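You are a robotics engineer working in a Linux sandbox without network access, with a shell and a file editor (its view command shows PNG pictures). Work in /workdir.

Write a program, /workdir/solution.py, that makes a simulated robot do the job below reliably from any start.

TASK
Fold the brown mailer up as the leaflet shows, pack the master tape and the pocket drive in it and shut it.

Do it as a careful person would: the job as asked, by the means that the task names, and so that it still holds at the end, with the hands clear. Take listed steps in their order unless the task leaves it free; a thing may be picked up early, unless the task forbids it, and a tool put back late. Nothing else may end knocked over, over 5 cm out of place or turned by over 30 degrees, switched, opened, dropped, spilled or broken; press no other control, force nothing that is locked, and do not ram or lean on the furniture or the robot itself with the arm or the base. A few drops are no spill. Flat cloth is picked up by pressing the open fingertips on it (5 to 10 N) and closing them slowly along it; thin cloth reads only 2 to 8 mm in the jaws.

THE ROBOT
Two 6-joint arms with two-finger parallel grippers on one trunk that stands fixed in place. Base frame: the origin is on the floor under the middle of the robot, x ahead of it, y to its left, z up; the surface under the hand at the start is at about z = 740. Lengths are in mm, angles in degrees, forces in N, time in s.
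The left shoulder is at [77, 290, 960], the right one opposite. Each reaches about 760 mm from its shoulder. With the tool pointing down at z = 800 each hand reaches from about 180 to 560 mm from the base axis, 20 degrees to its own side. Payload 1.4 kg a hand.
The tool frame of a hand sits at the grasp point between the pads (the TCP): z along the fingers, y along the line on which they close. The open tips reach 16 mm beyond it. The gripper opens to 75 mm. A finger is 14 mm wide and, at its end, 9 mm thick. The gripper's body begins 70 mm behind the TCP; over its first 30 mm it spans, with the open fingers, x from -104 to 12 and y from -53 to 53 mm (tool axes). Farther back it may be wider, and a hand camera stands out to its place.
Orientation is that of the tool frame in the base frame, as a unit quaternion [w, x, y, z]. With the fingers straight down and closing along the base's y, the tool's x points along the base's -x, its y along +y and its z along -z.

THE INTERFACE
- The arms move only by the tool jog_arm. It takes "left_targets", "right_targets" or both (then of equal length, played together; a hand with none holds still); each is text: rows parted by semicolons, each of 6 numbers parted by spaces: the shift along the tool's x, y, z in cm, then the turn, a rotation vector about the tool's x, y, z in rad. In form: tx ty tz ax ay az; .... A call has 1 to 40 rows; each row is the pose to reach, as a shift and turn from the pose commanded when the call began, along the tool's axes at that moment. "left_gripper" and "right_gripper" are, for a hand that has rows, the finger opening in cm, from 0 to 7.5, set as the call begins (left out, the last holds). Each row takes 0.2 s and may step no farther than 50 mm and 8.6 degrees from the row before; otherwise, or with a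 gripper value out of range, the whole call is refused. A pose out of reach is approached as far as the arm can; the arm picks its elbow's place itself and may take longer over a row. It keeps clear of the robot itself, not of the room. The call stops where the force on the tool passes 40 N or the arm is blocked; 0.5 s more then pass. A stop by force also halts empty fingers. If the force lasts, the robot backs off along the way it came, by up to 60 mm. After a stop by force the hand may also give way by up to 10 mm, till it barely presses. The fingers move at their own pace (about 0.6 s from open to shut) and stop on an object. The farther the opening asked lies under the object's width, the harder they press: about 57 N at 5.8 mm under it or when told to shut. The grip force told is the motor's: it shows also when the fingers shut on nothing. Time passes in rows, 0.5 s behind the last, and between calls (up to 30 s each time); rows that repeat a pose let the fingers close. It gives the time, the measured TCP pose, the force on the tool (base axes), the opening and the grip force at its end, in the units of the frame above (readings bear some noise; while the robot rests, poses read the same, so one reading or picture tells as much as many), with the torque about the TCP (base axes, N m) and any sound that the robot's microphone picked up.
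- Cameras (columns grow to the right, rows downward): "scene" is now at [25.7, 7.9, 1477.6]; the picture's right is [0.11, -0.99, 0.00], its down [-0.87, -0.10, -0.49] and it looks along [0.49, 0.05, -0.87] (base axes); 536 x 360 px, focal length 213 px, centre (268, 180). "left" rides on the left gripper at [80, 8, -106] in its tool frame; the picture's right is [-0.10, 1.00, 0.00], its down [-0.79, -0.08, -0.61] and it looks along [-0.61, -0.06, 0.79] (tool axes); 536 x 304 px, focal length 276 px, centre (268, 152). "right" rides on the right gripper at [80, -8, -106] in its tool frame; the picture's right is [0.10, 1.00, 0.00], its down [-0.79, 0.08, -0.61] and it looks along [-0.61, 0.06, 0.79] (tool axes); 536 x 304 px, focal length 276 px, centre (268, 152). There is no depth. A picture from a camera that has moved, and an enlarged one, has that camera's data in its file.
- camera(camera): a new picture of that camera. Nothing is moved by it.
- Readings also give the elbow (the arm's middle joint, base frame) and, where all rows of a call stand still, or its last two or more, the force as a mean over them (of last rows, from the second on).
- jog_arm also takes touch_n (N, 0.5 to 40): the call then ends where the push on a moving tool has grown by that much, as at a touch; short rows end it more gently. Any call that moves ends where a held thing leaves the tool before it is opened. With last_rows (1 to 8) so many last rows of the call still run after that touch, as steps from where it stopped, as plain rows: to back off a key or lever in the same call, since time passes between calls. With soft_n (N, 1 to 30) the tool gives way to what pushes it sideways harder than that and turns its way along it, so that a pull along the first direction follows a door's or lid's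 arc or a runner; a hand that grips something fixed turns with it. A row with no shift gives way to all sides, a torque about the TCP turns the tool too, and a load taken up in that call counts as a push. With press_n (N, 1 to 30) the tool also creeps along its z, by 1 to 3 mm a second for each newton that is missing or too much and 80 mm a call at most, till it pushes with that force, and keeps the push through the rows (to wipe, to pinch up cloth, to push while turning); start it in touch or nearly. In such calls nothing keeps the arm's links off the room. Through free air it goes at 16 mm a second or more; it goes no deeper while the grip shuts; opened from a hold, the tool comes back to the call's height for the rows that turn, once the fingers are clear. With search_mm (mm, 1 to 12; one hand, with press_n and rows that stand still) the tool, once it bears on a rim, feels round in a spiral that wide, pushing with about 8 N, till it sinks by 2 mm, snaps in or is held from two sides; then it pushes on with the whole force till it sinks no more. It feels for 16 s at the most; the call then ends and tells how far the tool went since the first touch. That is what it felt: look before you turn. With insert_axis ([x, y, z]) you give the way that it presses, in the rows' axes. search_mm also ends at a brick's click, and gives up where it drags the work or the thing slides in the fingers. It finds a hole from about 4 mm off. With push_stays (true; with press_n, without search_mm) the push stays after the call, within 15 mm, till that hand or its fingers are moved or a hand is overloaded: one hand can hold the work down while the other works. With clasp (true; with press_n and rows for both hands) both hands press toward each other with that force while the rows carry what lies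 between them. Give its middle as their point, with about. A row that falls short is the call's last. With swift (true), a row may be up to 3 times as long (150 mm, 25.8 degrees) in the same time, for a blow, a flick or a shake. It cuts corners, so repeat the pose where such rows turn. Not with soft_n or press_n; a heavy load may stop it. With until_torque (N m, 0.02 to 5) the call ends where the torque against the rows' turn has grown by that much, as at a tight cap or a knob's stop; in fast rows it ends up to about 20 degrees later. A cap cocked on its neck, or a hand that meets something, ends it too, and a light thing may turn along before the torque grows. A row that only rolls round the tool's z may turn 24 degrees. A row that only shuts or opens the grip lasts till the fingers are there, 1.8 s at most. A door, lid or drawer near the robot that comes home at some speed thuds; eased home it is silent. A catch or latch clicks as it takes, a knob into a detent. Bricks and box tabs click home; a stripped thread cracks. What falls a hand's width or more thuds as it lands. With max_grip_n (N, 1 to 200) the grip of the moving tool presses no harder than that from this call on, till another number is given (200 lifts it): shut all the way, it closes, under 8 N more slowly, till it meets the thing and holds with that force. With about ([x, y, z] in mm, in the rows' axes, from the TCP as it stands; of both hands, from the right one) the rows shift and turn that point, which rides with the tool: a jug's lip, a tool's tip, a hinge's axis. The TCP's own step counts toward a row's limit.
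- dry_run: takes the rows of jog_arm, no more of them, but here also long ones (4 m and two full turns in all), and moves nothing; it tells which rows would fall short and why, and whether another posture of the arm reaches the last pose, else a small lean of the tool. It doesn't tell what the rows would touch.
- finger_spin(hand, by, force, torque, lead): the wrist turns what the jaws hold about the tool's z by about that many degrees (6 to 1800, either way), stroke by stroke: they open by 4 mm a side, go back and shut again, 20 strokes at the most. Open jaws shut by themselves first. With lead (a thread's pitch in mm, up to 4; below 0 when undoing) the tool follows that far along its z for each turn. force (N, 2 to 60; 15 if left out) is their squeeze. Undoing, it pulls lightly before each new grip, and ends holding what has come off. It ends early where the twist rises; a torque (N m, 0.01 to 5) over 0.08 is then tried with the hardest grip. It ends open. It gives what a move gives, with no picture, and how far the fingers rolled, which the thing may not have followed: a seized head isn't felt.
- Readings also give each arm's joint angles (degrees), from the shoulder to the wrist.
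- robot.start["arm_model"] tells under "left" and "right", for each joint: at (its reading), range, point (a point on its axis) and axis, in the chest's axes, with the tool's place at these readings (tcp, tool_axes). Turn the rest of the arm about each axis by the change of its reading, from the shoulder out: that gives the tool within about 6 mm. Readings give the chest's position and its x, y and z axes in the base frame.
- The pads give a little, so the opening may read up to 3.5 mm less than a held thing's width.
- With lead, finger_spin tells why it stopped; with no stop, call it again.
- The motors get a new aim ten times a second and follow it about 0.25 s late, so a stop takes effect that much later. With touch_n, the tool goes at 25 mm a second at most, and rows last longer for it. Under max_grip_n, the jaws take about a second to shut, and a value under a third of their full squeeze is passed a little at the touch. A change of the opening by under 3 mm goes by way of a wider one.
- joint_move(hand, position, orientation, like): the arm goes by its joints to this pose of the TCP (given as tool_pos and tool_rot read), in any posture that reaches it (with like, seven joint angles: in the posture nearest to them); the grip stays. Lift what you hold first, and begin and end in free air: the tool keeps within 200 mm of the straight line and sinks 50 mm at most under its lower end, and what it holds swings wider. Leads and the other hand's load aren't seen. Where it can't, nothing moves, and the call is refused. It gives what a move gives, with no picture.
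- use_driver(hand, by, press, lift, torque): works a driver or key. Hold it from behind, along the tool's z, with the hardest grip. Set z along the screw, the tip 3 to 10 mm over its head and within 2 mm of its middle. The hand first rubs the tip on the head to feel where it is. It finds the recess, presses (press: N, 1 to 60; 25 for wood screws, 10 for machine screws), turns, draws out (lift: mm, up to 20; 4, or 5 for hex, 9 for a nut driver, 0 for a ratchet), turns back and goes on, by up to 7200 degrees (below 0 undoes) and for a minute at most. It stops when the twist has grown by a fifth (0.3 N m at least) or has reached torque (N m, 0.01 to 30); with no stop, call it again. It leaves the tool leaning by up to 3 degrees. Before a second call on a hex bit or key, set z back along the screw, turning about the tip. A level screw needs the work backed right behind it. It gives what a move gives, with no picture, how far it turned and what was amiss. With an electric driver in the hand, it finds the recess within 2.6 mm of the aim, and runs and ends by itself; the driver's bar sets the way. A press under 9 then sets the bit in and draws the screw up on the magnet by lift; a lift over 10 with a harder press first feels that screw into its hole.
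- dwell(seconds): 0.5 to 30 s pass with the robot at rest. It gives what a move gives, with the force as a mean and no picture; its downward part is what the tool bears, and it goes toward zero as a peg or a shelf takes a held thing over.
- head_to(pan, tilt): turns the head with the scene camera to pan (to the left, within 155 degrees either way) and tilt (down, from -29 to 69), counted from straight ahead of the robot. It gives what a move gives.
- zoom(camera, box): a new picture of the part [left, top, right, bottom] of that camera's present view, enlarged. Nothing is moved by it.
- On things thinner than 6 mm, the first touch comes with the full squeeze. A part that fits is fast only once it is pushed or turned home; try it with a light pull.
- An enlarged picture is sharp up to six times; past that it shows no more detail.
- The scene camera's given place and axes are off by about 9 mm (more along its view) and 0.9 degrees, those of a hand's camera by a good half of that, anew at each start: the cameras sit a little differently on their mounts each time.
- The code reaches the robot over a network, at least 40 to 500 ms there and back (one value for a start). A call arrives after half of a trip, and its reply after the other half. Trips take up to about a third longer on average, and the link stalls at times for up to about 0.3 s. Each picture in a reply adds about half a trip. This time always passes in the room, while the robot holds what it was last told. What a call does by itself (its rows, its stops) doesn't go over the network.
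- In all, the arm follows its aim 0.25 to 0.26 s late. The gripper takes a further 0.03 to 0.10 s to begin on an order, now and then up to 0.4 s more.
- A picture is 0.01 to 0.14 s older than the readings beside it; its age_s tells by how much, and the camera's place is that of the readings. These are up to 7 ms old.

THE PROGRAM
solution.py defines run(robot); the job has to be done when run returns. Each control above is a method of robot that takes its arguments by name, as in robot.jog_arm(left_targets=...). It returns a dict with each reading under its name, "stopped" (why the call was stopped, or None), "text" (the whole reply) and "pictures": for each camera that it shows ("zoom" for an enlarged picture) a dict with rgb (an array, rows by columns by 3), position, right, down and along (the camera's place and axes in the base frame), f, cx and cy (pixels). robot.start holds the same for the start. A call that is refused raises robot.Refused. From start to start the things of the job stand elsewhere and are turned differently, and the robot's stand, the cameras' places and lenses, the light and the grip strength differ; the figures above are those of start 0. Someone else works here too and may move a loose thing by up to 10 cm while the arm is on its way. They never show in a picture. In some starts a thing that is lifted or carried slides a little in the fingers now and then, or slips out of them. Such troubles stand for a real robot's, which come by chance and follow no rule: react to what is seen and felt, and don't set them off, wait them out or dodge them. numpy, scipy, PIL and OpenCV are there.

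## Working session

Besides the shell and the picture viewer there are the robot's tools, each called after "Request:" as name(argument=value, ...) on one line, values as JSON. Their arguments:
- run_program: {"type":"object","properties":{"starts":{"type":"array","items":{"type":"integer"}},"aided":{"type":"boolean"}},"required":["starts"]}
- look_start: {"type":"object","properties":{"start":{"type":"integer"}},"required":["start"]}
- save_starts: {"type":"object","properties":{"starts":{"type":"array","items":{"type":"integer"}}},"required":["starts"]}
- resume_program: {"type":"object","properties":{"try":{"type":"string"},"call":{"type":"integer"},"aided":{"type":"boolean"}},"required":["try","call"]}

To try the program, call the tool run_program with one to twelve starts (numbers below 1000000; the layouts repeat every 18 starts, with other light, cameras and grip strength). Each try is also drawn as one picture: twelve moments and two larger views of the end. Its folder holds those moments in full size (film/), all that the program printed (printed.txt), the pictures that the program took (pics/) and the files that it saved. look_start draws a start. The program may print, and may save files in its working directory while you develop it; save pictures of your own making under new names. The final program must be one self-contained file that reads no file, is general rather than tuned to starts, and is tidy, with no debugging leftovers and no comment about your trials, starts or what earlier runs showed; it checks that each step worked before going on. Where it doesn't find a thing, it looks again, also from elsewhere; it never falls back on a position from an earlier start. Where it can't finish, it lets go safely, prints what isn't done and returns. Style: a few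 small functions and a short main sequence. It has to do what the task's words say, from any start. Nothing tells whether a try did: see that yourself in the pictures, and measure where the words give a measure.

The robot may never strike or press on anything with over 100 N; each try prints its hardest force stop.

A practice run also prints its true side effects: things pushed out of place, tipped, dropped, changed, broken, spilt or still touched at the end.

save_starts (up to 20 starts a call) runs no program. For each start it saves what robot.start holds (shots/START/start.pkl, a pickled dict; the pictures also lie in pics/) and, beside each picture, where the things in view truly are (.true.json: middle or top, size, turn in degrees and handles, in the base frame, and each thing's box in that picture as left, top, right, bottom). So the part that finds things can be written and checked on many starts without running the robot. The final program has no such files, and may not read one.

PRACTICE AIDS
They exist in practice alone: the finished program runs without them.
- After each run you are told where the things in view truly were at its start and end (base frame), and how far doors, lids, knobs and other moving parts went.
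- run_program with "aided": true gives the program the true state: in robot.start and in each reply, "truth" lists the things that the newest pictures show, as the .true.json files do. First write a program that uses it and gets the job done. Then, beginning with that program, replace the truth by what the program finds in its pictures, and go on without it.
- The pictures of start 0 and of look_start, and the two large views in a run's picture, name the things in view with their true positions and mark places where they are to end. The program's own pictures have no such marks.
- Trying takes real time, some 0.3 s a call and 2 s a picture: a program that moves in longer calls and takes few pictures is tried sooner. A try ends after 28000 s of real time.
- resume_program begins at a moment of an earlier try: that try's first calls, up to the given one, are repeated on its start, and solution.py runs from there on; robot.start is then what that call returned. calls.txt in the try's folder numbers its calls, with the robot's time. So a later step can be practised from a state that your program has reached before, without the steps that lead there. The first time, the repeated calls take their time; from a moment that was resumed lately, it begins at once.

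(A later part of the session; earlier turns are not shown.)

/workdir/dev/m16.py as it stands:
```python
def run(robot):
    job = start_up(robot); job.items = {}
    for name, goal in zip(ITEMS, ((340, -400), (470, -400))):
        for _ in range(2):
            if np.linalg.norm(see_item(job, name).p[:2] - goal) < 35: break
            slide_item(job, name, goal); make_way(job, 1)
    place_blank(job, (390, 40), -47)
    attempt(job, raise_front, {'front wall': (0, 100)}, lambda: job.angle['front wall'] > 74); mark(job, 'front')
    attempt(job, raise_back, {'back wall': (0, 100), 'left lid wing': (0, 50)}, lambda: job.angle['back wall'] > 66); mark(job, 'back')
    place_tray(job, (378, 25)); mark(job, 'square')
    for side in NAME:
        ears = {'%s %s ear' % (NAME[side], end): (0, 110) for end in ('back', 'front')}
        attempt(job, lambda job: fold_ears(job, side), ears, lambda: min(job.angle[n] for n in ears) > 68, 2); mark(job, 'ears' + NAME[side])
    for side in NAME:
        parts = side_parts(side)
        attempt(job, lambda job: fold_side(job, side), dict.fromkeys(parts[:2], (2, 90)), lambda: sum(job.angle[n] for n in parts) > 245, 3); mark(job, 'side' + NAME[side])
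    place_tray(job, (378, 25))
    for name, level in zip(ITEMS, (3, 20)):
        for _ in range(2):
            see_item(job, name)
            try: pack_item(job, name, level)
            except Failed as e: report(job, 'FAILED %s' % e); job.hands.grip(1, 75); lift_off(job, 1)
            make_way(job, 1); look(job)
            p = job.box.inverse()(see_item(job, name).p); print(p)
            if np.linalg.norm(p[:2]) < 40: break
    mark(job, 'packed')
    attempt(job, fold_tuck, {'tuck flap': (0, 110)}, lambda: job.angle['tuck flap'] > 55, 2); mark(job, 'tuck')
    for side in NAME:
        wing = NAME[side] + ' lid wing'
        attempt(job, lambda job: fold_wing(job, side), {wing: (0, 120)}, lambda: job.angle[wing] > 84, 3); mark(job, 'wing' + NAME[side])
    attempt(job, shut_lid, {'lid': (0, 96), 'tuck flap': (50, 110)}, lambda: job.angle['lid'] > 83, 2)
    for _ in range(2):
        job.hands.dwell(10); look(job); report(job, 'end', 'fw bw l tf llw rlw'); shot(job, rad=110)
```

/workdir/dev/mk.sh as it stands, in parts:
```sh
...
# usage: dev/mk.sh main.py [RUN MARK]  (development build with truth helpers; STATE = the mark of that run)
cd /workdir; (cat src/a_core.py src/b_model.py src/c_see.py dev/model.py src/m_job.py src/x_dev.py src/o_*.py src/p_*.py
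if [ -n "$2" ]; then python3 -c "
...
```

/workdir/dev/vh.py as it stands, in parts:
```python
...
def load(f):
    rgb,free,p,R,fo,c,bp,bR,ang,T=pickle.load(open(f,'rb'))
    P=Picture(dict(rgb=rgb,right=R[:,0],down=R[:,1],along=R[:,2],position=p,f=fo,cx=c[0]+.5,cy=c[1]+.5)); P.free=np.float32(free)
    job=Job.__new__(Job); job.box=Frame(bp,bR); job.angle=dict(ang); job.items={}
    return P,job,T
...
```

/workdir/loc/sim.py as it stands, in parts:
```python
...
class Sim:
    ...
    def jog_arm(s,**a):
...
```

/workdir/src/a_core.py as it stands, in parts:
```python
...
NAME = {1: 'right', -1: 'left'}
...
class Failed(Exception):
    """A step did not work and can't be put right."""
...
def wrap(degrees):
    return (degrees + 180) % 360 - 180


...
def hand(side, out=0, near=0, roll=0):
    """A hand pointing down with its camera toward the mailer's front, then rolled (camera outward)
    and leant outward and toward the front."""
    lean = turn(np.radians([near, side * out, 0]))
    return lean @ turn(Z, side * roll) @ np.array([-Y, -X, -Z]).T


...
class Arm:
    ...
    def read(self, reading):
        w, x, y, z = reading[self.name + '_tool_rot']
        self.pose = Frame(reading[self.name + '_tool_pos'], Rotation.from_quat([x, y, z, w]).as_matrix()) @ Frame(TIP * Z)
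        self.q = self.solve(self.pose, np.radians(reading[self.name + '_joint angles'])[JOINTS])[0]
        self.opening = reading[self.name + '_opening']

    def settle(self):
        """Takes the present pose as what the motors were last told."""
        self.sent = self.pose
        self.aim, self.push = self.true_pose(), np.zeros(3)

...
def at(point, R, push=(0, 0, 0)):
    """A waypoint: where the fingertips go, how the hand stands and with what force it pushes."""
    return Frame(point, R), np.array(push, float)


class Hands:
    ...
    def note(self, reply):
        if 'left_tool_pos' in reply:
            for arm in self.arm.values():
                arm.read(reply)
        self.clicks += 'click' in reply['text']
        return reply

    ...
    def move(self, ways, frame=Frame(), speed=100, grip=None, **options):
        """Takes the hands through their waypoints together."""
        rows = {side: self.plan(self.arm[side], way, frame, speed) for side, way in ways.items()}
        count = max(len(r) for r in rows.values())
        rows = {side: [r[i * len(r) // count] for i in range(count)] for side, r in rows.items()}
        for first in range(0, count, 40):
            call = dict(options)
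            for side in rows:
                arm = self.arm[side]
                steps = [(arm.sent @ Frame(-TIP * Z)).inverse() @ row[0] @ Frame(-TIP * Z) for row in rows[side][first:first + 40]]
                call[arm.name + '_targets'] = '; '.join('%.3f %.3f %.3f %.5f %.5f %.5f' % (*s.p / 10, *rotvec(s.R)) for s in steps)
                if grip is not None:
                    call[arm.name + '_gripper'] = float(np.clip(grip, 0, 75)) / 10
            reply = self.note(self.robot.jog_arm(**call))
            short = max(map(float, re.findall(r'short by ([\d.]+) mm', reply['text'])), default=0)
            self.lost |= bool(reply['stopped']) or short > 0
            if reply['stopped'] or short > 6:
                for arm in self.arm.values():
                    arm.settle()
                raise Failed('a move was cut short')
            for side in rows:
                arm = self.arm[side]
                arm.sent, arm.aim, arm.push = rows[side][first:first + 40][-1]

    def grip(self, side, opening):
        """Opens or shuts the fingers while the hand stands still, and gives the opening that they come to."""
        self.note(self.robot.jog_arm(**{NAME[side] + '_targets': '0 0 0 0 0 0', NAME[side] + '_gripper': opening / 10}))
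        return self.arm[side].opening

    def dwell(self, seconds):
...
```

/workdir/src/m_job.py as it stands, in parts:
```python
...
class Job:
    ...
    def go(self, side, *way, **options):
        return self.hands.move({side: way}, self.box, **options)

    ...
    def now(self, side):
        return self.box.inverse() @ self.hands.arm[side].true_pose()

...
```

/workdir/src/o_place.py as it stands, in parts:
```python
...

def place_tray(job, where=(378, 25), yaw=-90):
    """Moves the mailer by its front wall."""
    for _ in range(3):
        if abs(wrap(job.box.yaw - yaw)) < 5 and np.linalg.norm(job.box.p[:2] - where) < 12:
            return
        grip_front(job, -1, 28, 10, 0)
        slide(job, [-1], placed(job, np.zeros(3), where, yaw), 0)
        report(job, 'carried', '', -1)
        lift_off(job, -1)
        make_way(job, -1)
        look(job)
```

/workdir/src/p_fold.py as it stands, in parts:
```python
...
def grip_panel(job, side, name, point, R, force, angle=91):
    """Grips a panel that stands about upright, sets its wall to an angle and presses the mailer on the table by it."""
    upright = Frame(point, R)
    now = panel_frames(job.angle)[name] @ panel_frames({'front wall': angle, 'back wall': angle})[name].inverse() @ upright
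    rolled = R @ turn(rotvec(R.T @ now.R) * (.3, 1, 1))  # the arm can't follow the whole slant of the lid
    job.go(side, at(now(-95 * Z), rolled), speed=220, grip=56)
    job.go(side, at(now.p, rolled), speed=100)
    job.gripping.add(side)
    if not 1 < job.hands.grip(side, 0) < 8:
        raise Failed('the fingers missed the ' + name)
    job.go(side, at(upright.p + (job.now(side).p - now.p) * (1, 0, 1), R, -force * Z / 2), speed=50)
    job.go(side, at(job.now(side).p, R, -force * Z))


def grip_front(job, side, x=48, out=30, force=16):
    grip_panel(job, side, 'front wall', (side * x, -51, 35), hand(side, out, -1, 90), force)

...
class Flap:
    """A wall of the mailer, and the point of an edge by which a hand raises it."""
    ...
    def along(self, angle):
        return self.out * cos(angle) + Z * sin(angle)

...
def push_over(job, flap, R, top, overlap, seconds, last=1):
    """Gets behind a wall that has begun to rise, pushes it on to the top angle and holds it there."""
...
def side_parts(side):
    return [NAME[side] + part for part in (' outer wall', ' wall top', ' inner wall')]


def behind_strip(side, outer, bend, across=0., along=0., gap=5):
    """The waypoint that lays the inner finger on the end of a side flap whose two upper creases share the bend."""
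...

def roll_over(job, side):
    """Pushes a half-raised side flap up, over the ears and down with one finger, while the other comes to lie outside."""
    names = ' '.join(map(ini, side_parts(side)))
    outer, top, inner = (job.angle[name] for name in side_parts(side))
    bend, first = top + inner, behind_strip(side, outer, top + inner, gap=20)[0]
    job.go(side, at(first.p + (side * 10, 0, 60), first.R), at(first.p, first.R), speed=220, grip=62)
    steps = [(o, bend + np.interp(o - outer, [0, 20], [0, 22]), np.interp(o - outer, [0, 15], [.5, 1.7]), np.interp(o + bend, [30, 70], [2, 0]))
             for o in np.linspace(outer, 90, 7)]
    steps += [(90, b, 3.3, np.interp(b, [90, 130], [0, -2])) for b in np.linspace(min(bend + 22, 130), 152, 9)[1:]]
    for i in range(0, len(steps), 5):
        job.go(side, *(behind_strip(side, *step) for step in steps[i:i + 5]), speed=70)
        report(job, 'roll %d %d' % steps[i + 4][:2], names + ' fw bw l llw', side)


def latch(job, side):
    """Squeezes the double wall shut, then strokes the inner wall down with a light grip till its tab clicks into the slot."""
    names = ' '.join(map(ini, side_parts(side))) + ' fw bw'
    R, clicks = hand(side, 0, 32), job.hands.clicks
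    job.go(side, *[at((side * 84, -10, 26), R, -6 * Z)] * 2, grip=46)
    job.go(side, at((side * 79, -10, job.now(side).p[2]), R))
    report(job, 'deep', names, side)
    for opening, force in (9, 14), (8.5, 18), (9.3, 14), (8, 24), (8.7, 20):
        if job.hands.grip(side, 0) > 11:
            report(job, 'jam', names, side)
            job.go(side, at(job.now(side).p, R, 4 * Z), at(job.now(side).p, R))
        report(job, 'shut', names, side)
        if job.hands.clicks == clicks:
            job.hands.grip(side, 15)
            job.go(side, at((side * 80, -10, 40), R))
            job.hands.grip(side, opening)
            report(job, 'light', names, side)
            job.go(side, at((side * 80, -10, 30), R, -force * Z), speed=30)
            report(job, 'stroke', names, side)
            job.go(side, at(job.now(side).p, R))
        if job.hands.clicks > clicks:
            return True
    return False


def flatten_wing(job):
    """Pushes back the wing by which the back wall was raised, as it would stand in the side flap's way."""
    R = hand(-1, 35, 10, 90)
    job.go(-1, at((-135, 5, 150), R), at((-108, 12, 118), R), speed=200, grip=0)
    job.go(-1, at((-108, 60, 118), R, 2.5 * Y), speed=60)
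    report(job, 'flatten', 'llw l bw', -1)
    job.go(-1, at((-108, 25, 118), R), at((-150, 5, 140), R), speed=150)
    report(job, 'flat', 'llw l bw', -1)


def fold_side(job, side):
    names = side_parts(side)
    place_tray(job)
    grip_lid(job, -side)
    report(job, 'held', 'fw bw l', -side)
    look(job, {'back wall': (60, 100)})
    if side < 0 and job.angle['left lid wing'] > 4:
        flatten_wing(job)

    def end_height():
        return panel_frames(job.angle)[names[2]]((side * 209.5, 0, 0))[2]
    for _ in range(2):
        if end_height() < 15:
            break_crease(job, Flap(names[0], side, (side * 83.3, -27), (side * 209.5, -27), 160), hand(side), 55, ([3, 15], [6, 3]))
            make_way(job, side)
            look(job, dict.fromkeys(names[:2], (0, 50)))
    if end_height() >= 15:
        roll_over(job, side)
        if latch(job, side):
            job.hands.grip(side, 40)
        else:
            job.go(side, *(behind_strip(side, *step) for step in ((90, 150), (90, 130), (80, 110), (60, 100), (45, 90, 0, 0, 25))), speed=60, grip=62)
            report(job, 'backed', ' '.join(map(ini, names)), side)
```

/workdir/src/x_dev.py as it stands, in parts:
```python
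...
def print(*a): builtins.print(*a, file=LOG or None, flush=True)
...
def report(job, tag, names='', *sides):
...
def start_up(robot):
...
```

```bash
cd /workdir && for s in 12 30 48; do echo "=== $s"; sed -n '/MARK earsleft/,$p' runs/045_start$s/log.txt | grep -E '^(roll 90 152|deep|squ|jam|shut|light|stroke|eased|STOP|  TEXT|open|home)' | sed -E 's/box \[[^]]*\] //; s/ +/ /g' | cut -c1-140 | head -12; done
```

```text
=== 12
roll 90 152 #181 t=453 -91/0 row=90 rwt=98 riw=62 fw=86 bw=87 R [ 92.1 -11.3 27.2] F [ 2.2 -0.4 -1.8] op 62.8
shut46 clicks 0 #182 t=454 -91/0 row=89 rwt=97 riw=56 fw=86 bw=87 R [ 79.2 -10.6 27. ] F [ 1.4 -0.9 -0.2] op 46.4
shut32 clicks 0 #183 t=455 -91/0 row=89 rwt=98 riw=62 fw=86 bw=87 R [ 76.8 -11.4 25.7] F [ 1.4 -0.1 -1.5] op 31.3
shut22 clicks 0 #185 t=457 -90/0 row=89 rwt=98 riw=63 fw=86 bw=87 R [ 74.1 -10.6 25.9] F [ 1.1 0.9 -3.5] op 22.3
shut14 clicks 0 #186 t=459 -90/0 row=89 rwt=88 riw=76 fw=86 bw=87 R [ 74.3 -11. 26. ] F [ 1. 1.4 -4.9] op 19.0
shut0 clicks 0 #188 t=460 -90/0 row=90 rwt=70 riw=110 fw=86 bw=87 R [ 78.9 -11.6 27.1] F [-0.2 1.8 -6.7] op 8.2
 TEXT#191 heard: click
stroke clicks 1 #191 t=467 -90/0 row=90 rwt=87 riw=93 fw=86 bw=87 R [ 80. -13. 24.] F [ 0.5 0.2 -13.6] op 9.5
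eased #192 t=468 -90/0 row=90 rwt=87 riw=93 fw=86 bw=87 R [ 79.4 -14.1 22.5] F [ 0.4 -0. 0.8] op 8.8
open clicks 1 #199 t=480 -90/0 row=90 rwt=87 riw=93 fw=86 bw=87 R [ 79.3 -14. 23. ] F [ 0.1 -0. -0. ] op 39.6
roll 90 152 #222 t=527 -89/0 low=91 lwt=53 liw=64 fw=86? bw=87? L [-60.1 2. 48.9] F [-3.5 3.4 -9.7] op 62.0
shut46 clicks 1 #223 t=529 -90/0 low=91 lwt=50 liw=70 fw=86 bw=87? L [-53.4 5.9 47.6] F [-2.9 0.9 -5.9] op 46.1
=== 30
roll 90 152 #181 t=431 -89/0 row=90 rwt=98 riw=62 fw=86 bw=87 R [ 91.7 -11.7 28.8] F [ 2. -0.1 -3. ] op 62.1
shut46 clicks 0 #182 t=432 -89/0 row=89 rwt=98 riw=63 fw=86 bw=87 R [ 81.9 -16.8 21.4] F [ 1.4 -0.6 -1.9] op 46.3
shut32 clicks 0 #183 t=434 -88/0 row=89 rwt=98 riw=63 fw=86 bw=87 R [ 77.3 -15.9 21.5] F [ 1.7 -0.2 -3.1] op 32.3
shut22 clicks 0 #185 t=435 -88/0 row=89 rwt=96 riw=65 fw=86 bw=87 R [ 74.1 -15.6 21.6] F [ 1.7 0.7 -4.9] op 23.0
shut14 clicks 0 #186 t=437 -88/0 row=90 rwt=73 riw=99 fw=86 bw=87 R [ 78.4 -15.5 21.4] F [ 0.8 1.4 -6.9] op 15.0
shut0 clicks 0 #188 t=438 -88/0 row=90 rwt=70 riw=110 fw=86 bw=87 R [ 80.3 -16.2 21.3] F [ 0.3 1.4 -7.4] op 8.5
 TEXT#191 heard: click
stroke clicks 1 #191 t=444 -88/0 row=90 rwt=88 riw=92 fw=86 bw=87 R [ 80.3 -15.7 19.5] F [ 0.8 -0.2 -11.7] op 9.7
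eased #192 t=446 -88/0 row=90 rwt=88 riw=92 fw=86 bw=87 R [ 79.5 -16.4 18.9] F [ 0.4 1. -0.1] op 8.6
open clicks 1 #199 t=457 -88/0 row=90 rwt=87 riw=92 fw=86 bw=87 R [ 80.7 -15.8 19.1] F [-0.1 0.3 -0.2] op 39.7
roll 90 152 #222 t=502 -87/0 low=91 lwt=60 liw=53 fw=85 bw=84? L [-63.3 -11.2 51.8] F [ -0.9 10.4 -19.7] op 61.5
shut46 clicks 1 #223 t=504 -88/0 low=91 lwt=54 liw=62 fw=85 bw=84? L [-49.6 -2.5 47.7] F [ -2.3 4.3 -12. ] op 45.9
=== 48
roll 90 152 #181 t=388 -89/0 row=89 rwt=97 riw=62 fw=86 bw=86 R [ 93.1 -12.5 27.1] F [ 1.9 -0.2 -2.3] op 62.5
shut46 clicks 0 #182 t=389 -88/0 row=88 rwt=94 riw=51 fw=86 bw=86 R [79.5 -9.8 31.4] F [ 0.7 0.2 -0.2] op 46.5
shut32 clicks 0 #183 t=390 -88/0 row=89 rwt=94 riw=54 fw=86 bw=86 R [75. -7.2 32.1] F [ 1.2 0.5 -1.3] op 32.4
shut22 clicks 0 #185 t=391 -88/0 row=90 rwt=98 riw=61 fw=86 bw=86 R [76.4 -7.2 30.4] F [ 0.5 0.9 -2.6] op 22.0
shut14 clicks 0 #186 t=393 -88/0 row=90 rwt=91 riw=71 fw=86 bw=87 R [76.6 -7.7 30.3] F [ 0.1 2.1 -4.5] op 18.7
shut0 clicks 0 #188 t=394 -88/0 row=90 rwt=84 riw=81 fw=86 bw=87 R [77.4 -7.7 30.7] F [-0. 2.1 -4.9] op 16.5
stroke clicks 0 #191 t=400 -89/0 row=89 rwt=76 riw=95 fw=86 bw=86 R [ 78.4 -10. 24.7] F [ 0.5 -0.2 -13.2] op 16.0
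eased #192 t=401 -89/0 row=90 rwt=69 riw=111 fw=86 bw=86 R [ 81.1 -10.4 23.7] F [ 0.1 -0.4 0.7] op 8.8
stroke2 clicks 0 #204 t=420 -94/0 row=90 rwt=70 riw=107 fw=90 bw=81 R [ 81.6 -13.2 21.4] F [ 0.4 -0.2 -12.4] op 12.5
eased #205 t=421 -91/1 row=90 rwt=69 riw=111 fw=90 bw=81 R [83. -9.6 21.1] F [-0.4 -0.8 1. ] op 8.5
open clicks 0 #209 t=428 -89/0 row=88 rwt=67 riw=86 fw=86 bw=80 R [81.4 -9.6 21.2] F [ 0.1 -0.1 0.1] op 40.3
```

```bash
cd /workdir && python3 - <<'E'
import pickle,glob
for d in sorted(glob.glob('runs/04[3-6]_*')):
    s=''; last=None
    for f in sorted(glob.glob(d+'/look*.pkl')):
        T=pickle.load(open(f,'rb'))[-1]
        v=tuple(round(T[k]['now']/5)*5 if k in T else None for k in ('tuck flap','lid','left lid wing','right lid wing'))
        if v!=last: s+=' #%s bw%.0f %s'%(f[-7:-4],T['back wall']['now'],v)
        last=v
    print(d[5:],s[:330])
E
ls runs/046_start84 runs/046_start84/film | head -60 | tr '\n' ' '
```

```text
043_start12  #031 bw-0 (None, 0, 0, 0) #069 bw0 (0, 0, 0, 0) #097 bw11 (0, 0, 25, 0)
043_start30  #031 bw-0 (None, 0, 0, 0) #069 bw0 (0, 0, 0, 0) #097 bw11 (0, 0, 25, 0) #167 bw78 (0, 0, 10, 0)
043_start48  #031 bw-0 (None, 0, 0, 0) #063 bw0 (0, 0, 0, 0) #091 bw10 (0, 0, 20, 0) #104 bw76 (0, 0, 25, 0)
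044_start12 
045_start12  #031 bw-0 (None, 0, 0, 0) #073 bw0 (0, 0, 0, 0) #101 bw8 (0, 0, 15, 0) #168 bw88 (0, 5, 0, 0) #203 bw87 (0, 0, 10, 0) #209 bw87 (0, 5, 10, 0)
045_start30  #031 bw-0 (None, 0, 0, 0) #073 bw0 (0, 0, 0, 0) #101 bw11 (0, 0, 25, 0) #168 bw88 (0, 0, 0, 0) #175 bw87 (0, 5, 0, 0) #203 bw87 (0, 0, 10, 0) #209 bw88 (0, 5, 10, 0) #254 bw84 (0, 0, 10, 0)
045_start48  #031 bw-0 (None, 0, 0, 0) #073 bw0 (0, 0, 0, 0) #101 bw10 (0, 0, 25, 0) #168 bw87 (0, 0, 0, 0) #175 bw87 (0, 5, 0, 0)
045_start66  #031 bw-0 (None, 0, 0, 0) #073 bw0 (0, 0, 0, 0) #101 bw10 (0, 0, 20, 0) #112 bw76 (0, 0, 25, 0) #168 bw87 (0, 5, 0, 0)
046_start102  #031 bw-0 (None, 0, 0, 0) #067 bw0 (0, 0, 0, 0) #095 bw9 (0, 0, 15, 0) #106 bw73 (-60, -5, 25, 0) #156 bw76 (-60, 0, 25, 0) #162 bw93 (-60, 0, 0, 0) #200 bw91 (-60, -5, 10, 0) #206 bw91 (-60, 0, 10, 0) #216 bw91 (-60, 0, -5, 0) #235 bw91 (-60, -5, -5, 0) #275 bw87 (-60, 5, 0, 0) #287 bw91 (-75, 0, 0, 0)
046_start12  #031 bw-0 (None, 0, 0, 0) #078 bw0 (0, 0, 0, 0) #106 bw10 (0, 0, 20, 0) #117 bw34 (0, 40, 45, 0) #127 bw41 (0, 45, 45, 0) #137 bw34 (0, 50, 45, 0) #147 bw30 (0, 45, 40, 0) #167 bw30 (0, 40, 40, 0)
046_start30  #031 bw-0 (None, 0, 0, 0) #073 bw0 (0, 0, 0, 0) #101 bw11 (0, 0, 20, 0) #112 bw77 (-45, -15, 35, 0) #168 bw93 (-45, -5, 5, 0)
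046_start48  #031 bw-0 (None, 0, 0, 0) #078 bw0 (0, 0, 0, 0) #106 bw11 (0, 0, 20, 0) #117 bw77 (-45, -10, 35, 0) #129 bw73 (-45, -15, 35, 0) #167 bw76 (-45, -10, 35, 0) #173 bw93 (-40, -5, 5, 0) #187 bw93 (-40, -5, 10, 0)
046_start66  #031 bw-0 (None, 0, 0, 0) #073 bw0 (0, 0, 0, 0) #101 bw8 (0, 0, 10, 0) #112 bw76 (-40, 0, 20, 0) #162 bw76 (-40, 5, 20, 0) #168 bw92 (-5, 0, 0, 0) #192 bw89 (-20, 0, 5, 0)
046_start84  #031 bw-0 (None, 0, 0, 0) #073 bw0 (0, 0, 0, 0) #101 bw11 (0, 0, 25, 0) #112 bw63 (-20, -20, 50, 0) #122 bw62 (-20, -20, 55, 0) #142 bw66 (-30, -20, 55, 0) #162 bw73 (-40, -15, 55, 0)
runs/046_start84: calls.txt film film.png item034.pkl item041.pkl item043.pkl item050.pkl log.txt look031.pkl look031.png look056.pkl look056.png look062.pkl look062.png look073.pkl look073.png look083.pkl look083.png look087.pkl look087.png look094.pkl look094.png look101.pkl look101.png look112.pkl look112.png look122.pkl look122.png look132.pkl look132.png look142.pkl look142.png look152.pkl look152.png look162.pkl look162.png look174.pkl look174.png look192.pkl look192.png look207.pkl look207.png marks.pkl pics printed.txt scene032.pkl solution.py  runs/046_start84/film: 00_0s.png 01_22s.png 02_63s.png 03_73s.png 04_88s.png 05_110s.png 06_153s.png 07_200s.png 08_250s.png 09_320s.png 
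```

View /workdir/runs/046_start102/film.png

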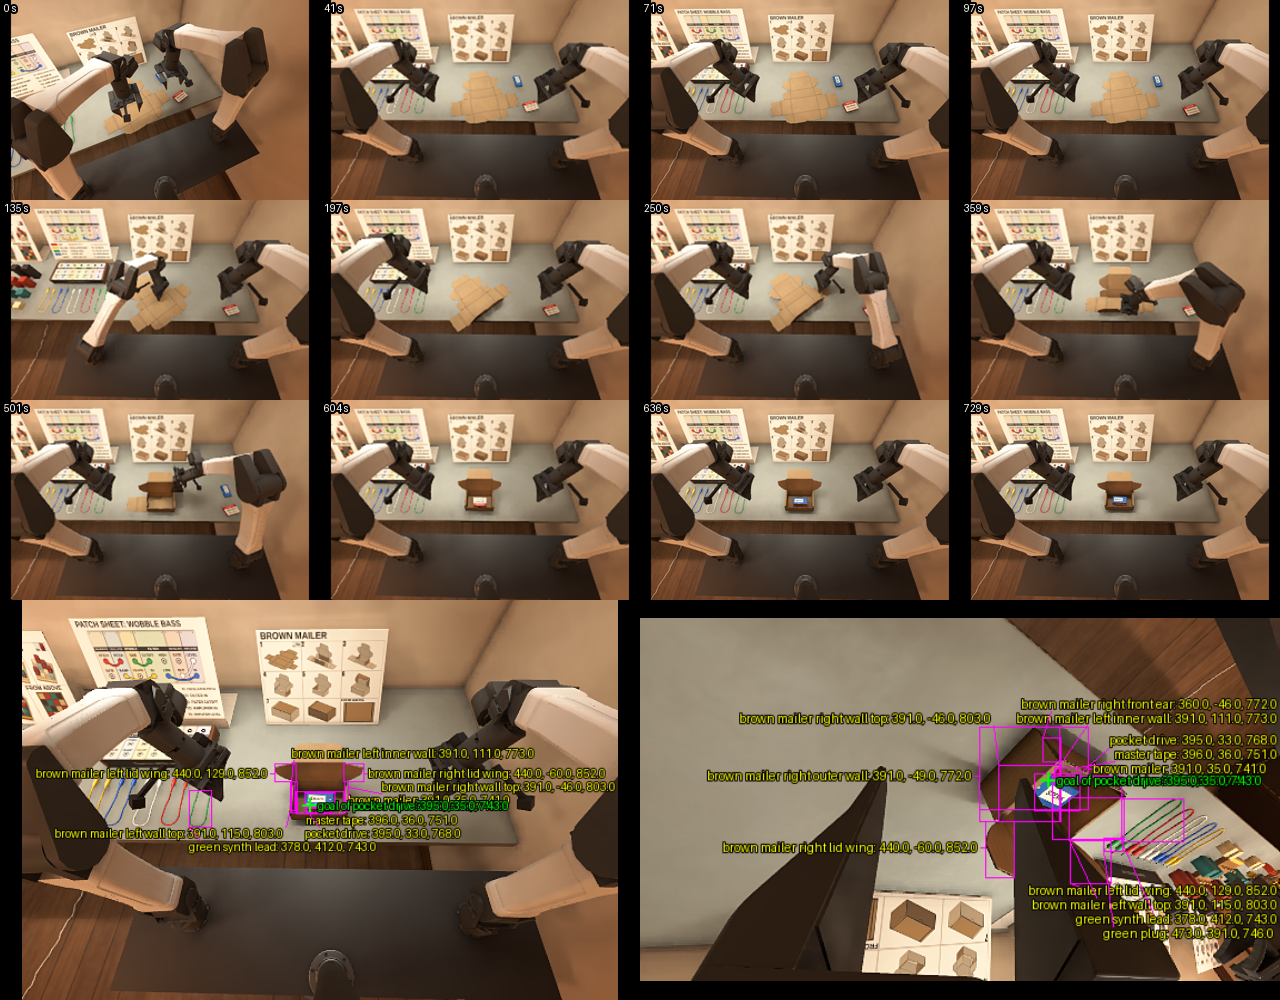

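```bash
cd /workdir && diff <(sed -n '/^def hold(/,/^EAR_STANCES/p' runs/045_start30/solution.py) <(sed -n '/^def hold(/,/^EAR_STANCES/p' runs/046_start30/solution.py) | cut -c1-220; for r in 045_start30 045_start12 046_start30 046_start102 046_start66; do sed -n '/MARK front/,/MARK back/p' runs/$r/log.txt | grep -E '^(over|rest)' | sed -E 's/ +/ /g' | cut -c1-170; done
```

```text
9,10c9,10
< def grip_panel(job, side, name, point, R, force):
<     """Grips a panel where it would be if it stood upright, sets it so and presses the mailer on the table by it."""
---
> def grip_panel(job, side, name, point, R, force, angle=91):
>     """Grips a panel that stands about upright, sets its wall to an angle and presses the mailer on the table by it."""
12,14c12,15
<     now = panel_frames(job.angle)[name] @ panel_frames({'front wall': 91, 'back wall': 91})[name].inverse() @ upright
<     job.go(side, at(now(-95 * Z) + 25 * Z, now.R), at(now(-70 * Z), now.R), speed=220, grip=50)
<     job.go(side, at(now.p, now.R), speed=90)
---
>     now = panel_frames(job.angle)[name] @ panel_frames({'front wall': angle, 'back wall': angle})[name].inverse() @ upright
>     rolled = R @ turn(rotvec(R.T @ now.R) * (.3, 1, 1))  # the arm can't follow the whole slant of the lid
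>     job.go(side, at(now(-95 * Z), rolled), speed=220, grip=56)
>     job.go(side, at(now.p, rolled), speed=100)
16,17c17
<     job.go(side, *[at(now.p, now.R)] * 3, grip=0)
<     if not 1 < job.hands.arm[side].opening < 8:
---
>     if not 1 < job.hands.grip(side, 0) < 8:
34c34
<         job.go(side, *[at(job.now(side).p, job.now(side).R)] * 2, grip=45)
---
>         job.hands.grip(side, 45)
111c111
<     job.hands.note(job.robot.dwell(seconds=seconds))
---
>     job.hands.dwell(seconds)
141c141
<         push_over(job, flap, hand(-1, out=36, roll=85), 145, 18, 7, 1.3)
---
>         push_over(job, Flap(flap.name, -1, (-84, 51.5), (-84, 201), 265), hand(-1, out=36, roll=85), 145, 18, 7, 1.3)
over #108 t=258 box [367 15 742] -48/0 bw=12? l=8 llw=34 L [-96.4 -51.6 74.8] F [ 1.9 -0.6 -3.9] op 0.1 R [140.6 1.5 4.2] F [ -0.3 -0.7 -17.6] op 0.0
rest #109 t=260 box [367 15 742] -48/0 bw=77 l=1 llw=24 L [-94.2 128.2 153.5] F [-0.6 -0.2 1.2] op 0.1 R [140.6 1.5 4.2] F [ -0.3 -0.7 -17.6] op 0.0
over #108 t=271 box [365 8 742] -48/0 bw=9? l=9 llw=29 L [-93.1 -50.8 74.5] F [-0.5 -0.4 -0.7] op 0.1 R [141.3 0.3 2.5] F [ -0.3 -0.8 -17.3] op 0.3
rest #109 t=273 box [365 8 742] -48/0 bw=78 l=1 llw=16 L [-91.9 130.3 153. ] F [-1.4 -0. 2.2] op 0.1 R [141.2 0.4 2.5] F [ -0.2 -0.8 -17.3] op 0.3
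over #108 t=257 box [363 9 741] -44/0 bw=12? l=-9 llw=64 L [-83.3 -80.3 90. ] F [ 8.4 2. -12.8] op 0.1 R [140.8 0.6 4. ] F [ -0.3 -0.6 -17.6] op 0.0
rest #109 t=260 box [368 12 742] -46/0 bw=77 l=-16 llw=34 L [-85.3 127.8 155.4] F [-0.6 0. 1.3] op 0.1 R [141.7 1.1 4.4] F [ -0.4 -0.5 -17.8] op 0.0
over #102 t=267 box [360 11 741] -46/0 bw=10? l=-0 llw=51 L [-83.4 -71. 82.7] F [ 3.7 2.3 -7. ] op 0.0 R [142.8 0.1 4.6] F [ -0.2 -0.7 -17.5] op 0.0
rest #103 t=269 box [360 11 742] -46/0 bw=73 l=-4 llw=26 L [-86.1 128.5 154.4] F [-1. -0.2 1.6] op 0.0 R [142.8 0.1 4.6] F [ -0.2 -0.7 -17.5] op 0.0
over #108 t=230 box [359 3 742] -44/0 bw=9? l=8 llw=29 L [-90. -56.5 73. ] F [ 0.3 0.4 -0.8] op 0.2 R [141.3 0.7 3.5] F [ -0.4 -0.7 -17.5] op 0.2
rest #109 t=232 box [359 3 742] -44/0 bw=76 l=1 llw=19 L [-86. 129.8 154.3] F [-1.2 -0.2 1.8] op 0.2 R [141.3 0.7 3.5] F [ -0.4 -0.7 -17.5] op 0.2
```

```bash
cd /workdir && for r in 046_start30 046_start48 046_start66 046_start102; do echo $r; sed -n '/MARK earsleft/,/^deep/p' runs/$r/log.txt | grep -E '^(touch|lift|roll|look)' | sed -E 's/ +/ /g; s/\[ /[/g; s/box \[([0-9]+ -?[0-9]+) [0-9]+\]/[\1]/; s/ op -?[0-9.]+//g; s/([0-9])\.[0-9]?([] ])/\1\2/g; s/ L \[.*//; s/ (rfe|rbe|lfe|lbe|fw|llw|tf)=[-0-9()?]+//g' | cut -c1-150; done
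```

```text
046_start30
look #168 fit 0.88 box [377 16 740] -91 err [-6 -5] 0 tilt 1 bw=93(93)
touch #171 t=409 [383 22] -92/1 row=1 R [215 -26 -2] F [-5 0 -3]
lift #172 t=412 [384 25] -93/1 row=42 R [159 -28 98 ] F [-1 0 0]
look #175 fit 0.88 box [376 19 740] -92 err [-6 -5] 0 tilt 1 bw=93(93) row=8(13?)
roll 62 27 #177 t=424 [383 25] -93/0 row=69 rwt=9 riw=8 bw=93 l=-3 R [147 -8 95] F [-0 -0 0]
roll 90 74 #178 t=426 [383 25] -93/0 row=90 rwt=44 riw=27 bw=92 l=-2 R [81 -7 72] F [-1 0 -4 ]
roll 90 152 #179 t=428 [382 25] -93/0 row=89 rwt=70 riw=99 bw=91 l=-2 R [96 -13 25] F [1 -0 -1]
046_start48
look #173 fit 0.87 box [364 0 740] -94 err [-3 1] -0 tilt 0 bw=92(93)
touch #176 t=376 [368 -1] -95/0 row=0 R [217 -27 -3] F [-5 0 -3]
lift #177 t=380 [367 0] -95/0 row=5 R [150 -23 96] F [-0 -0 1]
look #180 fit 0.83 box [363 1 740] -95 err [-3 1] 0 tilt 0 bw=92(92)
touch #183 t=391 [367 0] -96/0 row=5 R [216 -27 -3] F [-5 0 -3]
lift #184 t=394 [366 1] -96/0 row=49 R [155 -28 97] F [-1 0 -0]
look #187 fit 0.85 box [362 2 740] -95 err [-3 1] 0 tilt 0 bw=93(93) row=16(18?)
roll 65 22 #189 t=405 [366 1] -96/0 row=71 rwt=8 riw=7 bw=93 l=-4 R [147 -12 95] F [-0 -0 0]
roll 90 70 #190 t=407 [366 1] -96/0 row=90 rwt=36 riw=35 bw=92 l=-3 R [82 -11 71] F [-1 -0 -2]
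roll 90 152 #191 t=408 [365 1] -96/0 row=89 rwt=74 riw=90 bw=91 l=-3 R [94 -13 26] F [1 -0 -2]
046_start66
look #168 fit 0.94 box [384 19 740] -89 err [-2 -0] -0 tilt 1 bw=93(92)
touch #171 t=364 [387 21] -89/0 row=1 R [215 -27 -2] F [-5 0 -3]
lift #172 t=367 [385 22] -89/0 row=42 R [160 -27 97] F [-2 0 -0]
look #175 fit 0.93 box [383 20 740] -89 err [-1 -1] -0 tilt 0 bw=92(91) row=11(13?)
roll 63 22 #177 t=377 [385 21] -89/0 row=69 rwt=9 riw=8 bw=90 l=1 R [149 -9 95] F [-0 -0 0]
roll 90 71 #178 t=379 [385 21] -89/0 row=90 rwt=57 riw=13 bw=91 l=1 R [79 -8 72] F [-0 -0 -1]
roll 90 152 #179 t=381 [385 21] -89/0 row=89 rwt=97 riw=63 bw=91 l=1 R [91 -12 28] F [2 -0 -2]
046_start102
look #162 fit 0.88 box [377 18 740] -89 err [-3 -9 ] -0 tilt 0 bw=87(93)
touch #165 t=426 [380 27] -89/0 row=0 R [215 -28 -1] F [-5 0 -3]
lift #166 t=429 [380 28] -90/0 row=41 R [159 -29 98] F [-2 0 0 ]
look #169 fit 0.91 box [377 18 740] -90 err [-2 -9] -0 tilt 0 bw=92(93) l=-10(-2) row=12(14?)
roll 64 22 #171 t=442 [380 28] -90/0 row=68 rwt=9 riw=9 bw=93 l=-2 R [149 -8 95] F [-0 -0 0]
roll 90 70 #172 t=445 [380 28] -90/0 row=90 rwt=50 riw=18 bw=91 l=-1 R [80 -8 73] F [-1 -0 -2]
roll 90 152 #173 t=447 [380 28] -90/0 row=90 rwt=98 riw=63 bw=91 l=-1 R [91 -11 29 ] F [2 -0 -2]
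```

```bash
cd /workdir
python3 - <<'E'
s=open('src/p_fold.py').read()
s=s.replace("push_over(job, Flap(flap.name, -1, (-84, 51.5), (-84, 201), 265), hand(-1, out=36, roll=85), 145, 18, 7, 1.3)","push_over(job, flap, hand(-1, out=39, roll=85), 145, 18, 7, 1.3)")
s=s.replace('''    job.go(side, at(job.now(side).p, R, -force * Z))


def grip_front''','''    job.go(side, at(job.now(side).p, R, -force * Z))
    job.angle[name.replace('lid', 'back wall')] = angle - 1


def grip_front''')
a=s.index('def latch'); b=s.index('def flatten_wing')
s=s[:a]+'''def stroke_down(job, side, squeeze, lean):
    """Grips the double wall lightly and pushes down till the fingers slide, so that they drag the inner wall along."""
    R, clicks, x = hand(side, lean, 32), job.hands.clicks, job.now(side).p[0]
    job.hands.grip(side, 14)
    job.go(side, at((x, -10, 39), R))
    job.hands.grip(side, 0, squeeze)
    report(job, 'light', ' '.join(map(ini, side_parts(side))), side)
    for share in 1.7, 2.2, 2.8:
        if job.hands.clicks == clicks and job.now(side).p[2] > 25:
            job.go(side, at((x, -10, 32), R, -share * squeeze * Z), speed=30)
            report(job, 'stroke', ' '.join(map(ini, side_parts(side))), side)
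    job.go(side, at(job.now(side).p, R))


def latch(job, side):
    """Squeezes the double wall shut, and strokes the inner wall down till its tab clicks into the slot."""
    names = ' '.join(map(ini, side_parts(side))) + ' fw bw'
    R, clicks = hand(side, 0, 32), job.hands.clicks
    job.go(side, *[at((side * 84, -10, 26), R, -6 * Z)] * 2, grip=46)
    job.go(side, at((side * 79, -10, job.now(side).p[2]), R))
    report(job, 'deep', names, side)
    for squeeze, lean in (6, 0), (7, 2), (6, -2), (8.5, 1), (5, 4), (8, -1):
        if job.hands.clicks == clicks and job.hands.grip(side, 0) > 11:
            report(job, 'jam', names, side)
            job.go(side, at(job.now(side).p, R, 4 * Z), at(job.now(side).p, R))
        report(job, 'shut', names, side)
        if job.hands.clicks > clicks:
            break
        stroke_down(job, side, squeeze, lean)


'''+s[b:]
s=s.replace('''        roll_over(job, side)
        if latch(job, side):
            job.hands.grip(side, 40)
        else:
            job.go(side, *(behind_strip(side, *step) for step in ((90, 150), (90, 130), (80, 110), (60, 100), (45, 90, 0, 0, 25))), speed=60, grip=62)
            report(job, 'backed', ' '.join(map(ini, names)), side)
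''','''        roll_over(job, side)
        clicks = job.hands.clicks
        try:
            latch(job, side)
        finally:
            job.hands.grip(side, 40)
            if job.hands.clicks == clicks:  # a loose inner wall would hook the finger
                job.go(side, *(behind_strip(side, *step) for step in ((90, 150), (90, 130), (80, 110), (60, 100), (45, 90, 0, 0, 25))), speed=60, grip=62)
                report(job, 'backed', ' '.join(map(ini, names)), side)
''')
open('src/p_fold.py','w').write(s)
s=open('src/a_core.py').read()
a=s.index("            short = max(map(float"); b=s.index("    def grip(self")
s=s[:a]+'''            short = max(map(float, re.findall(r'short by ([\\d.]+) mm', reply['text'])), default=0)
            self.lost |= bool(reply['stopped']) or short > 0
            for side in rows:
                arm = self.arm[side]
                arm.sent, arm.aim, arm.push = rows[side][first:first + 40][-1]
            if reply['stopped']:
                return self.go_on(reply['stopped'], {side: own[first:] for side, own in rows.items()}, speed)
            if short > 15:
                raise Failed('a move fell short')

    def go_on(self, why, rows, speed):
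        """After a stop both arms go slack. A move that stopped only because card slid from the fingers is taken up again."""
        ways = {side: [(arm.aim, arm.push)] for side, arm in self.arm.items()}
        for arm in self.arm.values():
            arm.settle()
        row = re.search(r'row (\\d+).*left the tool', why)
        if not row:
            raise Failed('a move was stopped')
        self.move({**ways, **{side: [r[1:] for r in own[int(row[1]) - 1:]] for side, own in rows.items()}}, speed=speed)

'''+s[b:]
s=s.replace('''    def grip(self, side, opening):
        """Opens or shuts the fingers while the hand stands still, and gives the opening that they come to."""
        self.note(self.robot.jog_arm(**{NAME[side] + '_targets': '0 0 0 0 0 0', NAME[side] + '_gripper': opening / 10}))
        return self.arm[side].opening
''','''    def grip(self, side, opening, force=200):
        """Opens or shuts the fingers while the hand stands still, and gives the opening that they come to."""
        self.note(self.robot.jog_arm(**{NAME[side] + '_targets': '0 0 0 0 0 0', NAME[side] + '_gripper': opening / 10}, max_grip_n=force))
        return self.arm[side].opening
''')
open('src/a_core.py','w').write(s)
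s=open('src/o_place.py').read()
s=s.replace("where=(378, 25)","where=(386, 25)").replace("np.linalg.norm(job.box.p[:2] - where) < 12:\n            return\n        grip_front","np.linalg.norm(job.box.p[:2] - where) < 11:\n            return\n        grip_front").replace("abs(wrap(job.box.yaw - yaw)) < 5","abs(wrap(job.box.yaw - yaw)) < 4")
open('src/o_place.py','w').write(s)
s=open('dev/m16.py').read()
s=s.replace("place_tray(job, (378, 25))","place_tray(job)").replace("{'tuck flap': (0, 110)}","{'tuck flap': (-60, 110)}")
s=s.replace("def run(robot):\n    job = start_up(robot); job.items = {}","def run(robot):\n    try: main(start_up(robot))\n    except Failed as e: print('GAVE UP', e)\ndef main(job):\n    job.items = {}")
open('dev/m16.py','w').write(s)
E
sed -n '/def move/,/def grip/p' src/a_core.py; cat loc/a2.py | head -20; grep -n "^def raise_back" -A18 src/p_fold.py | tail -5
```

```text
    def move(self, ways, frame=Frame(), speed=100, grip=None, **options):
        """Takes the hands through their waypoints together."""
        rows = {side: self.plan(self.arm[side], way, frame, speed) for side, way in ways.items()}
        count = max(len(r) for r in rows.values())
        rows = {side: [r[i * len(r) // count] for i in range(count)] for side, r in rows.items()}
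        for first in range(0, count, 40):
            call = dict(options)
            for side in rows:
                arm = self.arm[side]
                steps = [(arm.sent @ Frame(-TIP * Z)).inverse() @ row[0] @ Frame(-TIP * Z) for row in rows[side][first:first + 40]]
                call[arm.name + '_targets'] = '; '.join('%.3f %.3f %.3f %.5f %.5f %.5f' % (*s.p / 10, *rotvec(s.R)) for s in steps)
                if grip is not None:
                    call[arm.name + '_gripper'] = float(np.clip(grip, 0, 75)) / 10
            reply = self.note(self.robot.jog_arm(**call))
            short = max(map(float, re.findall(r'short by ([\d.]+) mm', reply['text'])), default=0)
            self.lost |= bool(reply['stopped']) or short > 0
            for side in rows:
                arm = self.arm[side]
                arm.sent, arm.aim, arm.push = rows[side][first:first + 40][-1]
            if reply['stopped']:
                return self.go_on(reply['stopped'], {side: own[first:] for side, own in rows.items()}, speed)
            if short > 15:
                raise Failed('a move fell short')

    def go_on(self, why, rows, speed):
        """After a stop both arms go slack. A move that stopped only because card slid from the fingers is taken up again."""
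        ways = {side: [(arm.aim, arm.push)] for side, arm in self.arm.items()}
        for arm in self.arm.values():
            arm.settle()
        row = re.search(r'row (\d+).*left the tool', why)
        if not row:
            raise Failed('a move was stopped')
        self.move({**ways, **{side: [r[1:] for r in own[int(row[1]) - 1:]] for side, own in rows.items()}}, speed=speed)

    def grip(self, side, opening, force=200):
def run(s):
    job=resume(s,'ears'); s.auto=0; s.preset(row=45,rwt=25,riw=20,low=45,lwt=25,liw=20,fw=(146,86),llw=34); look(job)
    w=s.wait; n=[0]
    def wait(t):
        w(t); c=s.contacts(.02)
        if c and n[0]<3:
            n[0]+=1; p,R=s.true_tool('left'); T=job.box.inverse()@Frame(p,R)@Frame(TIP*Z); print(c,T.p,T.R.T.round(2).tolist(), panel_frames(job.angle)['left lid wing']([(-124,157,0),(-124,187,0)])); s.snap()
    s.wait=wait
    try: grip_lid(job,-1)
    except Failed: pass
144-        push_over(job, flap, hand(-1, out=39, roll=85), 145, 18, 7, 1.3)
145-
146-
147-EAR_STANCES = {'back': ([0, 60, 100], [(42, -10, -25), (45, 10, -30), (45, 28, -30)]),
148-               'front': ([0, 60, 130], [(40, 18, 100), (45, 15, 90), (45, 8, 80)])}
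```

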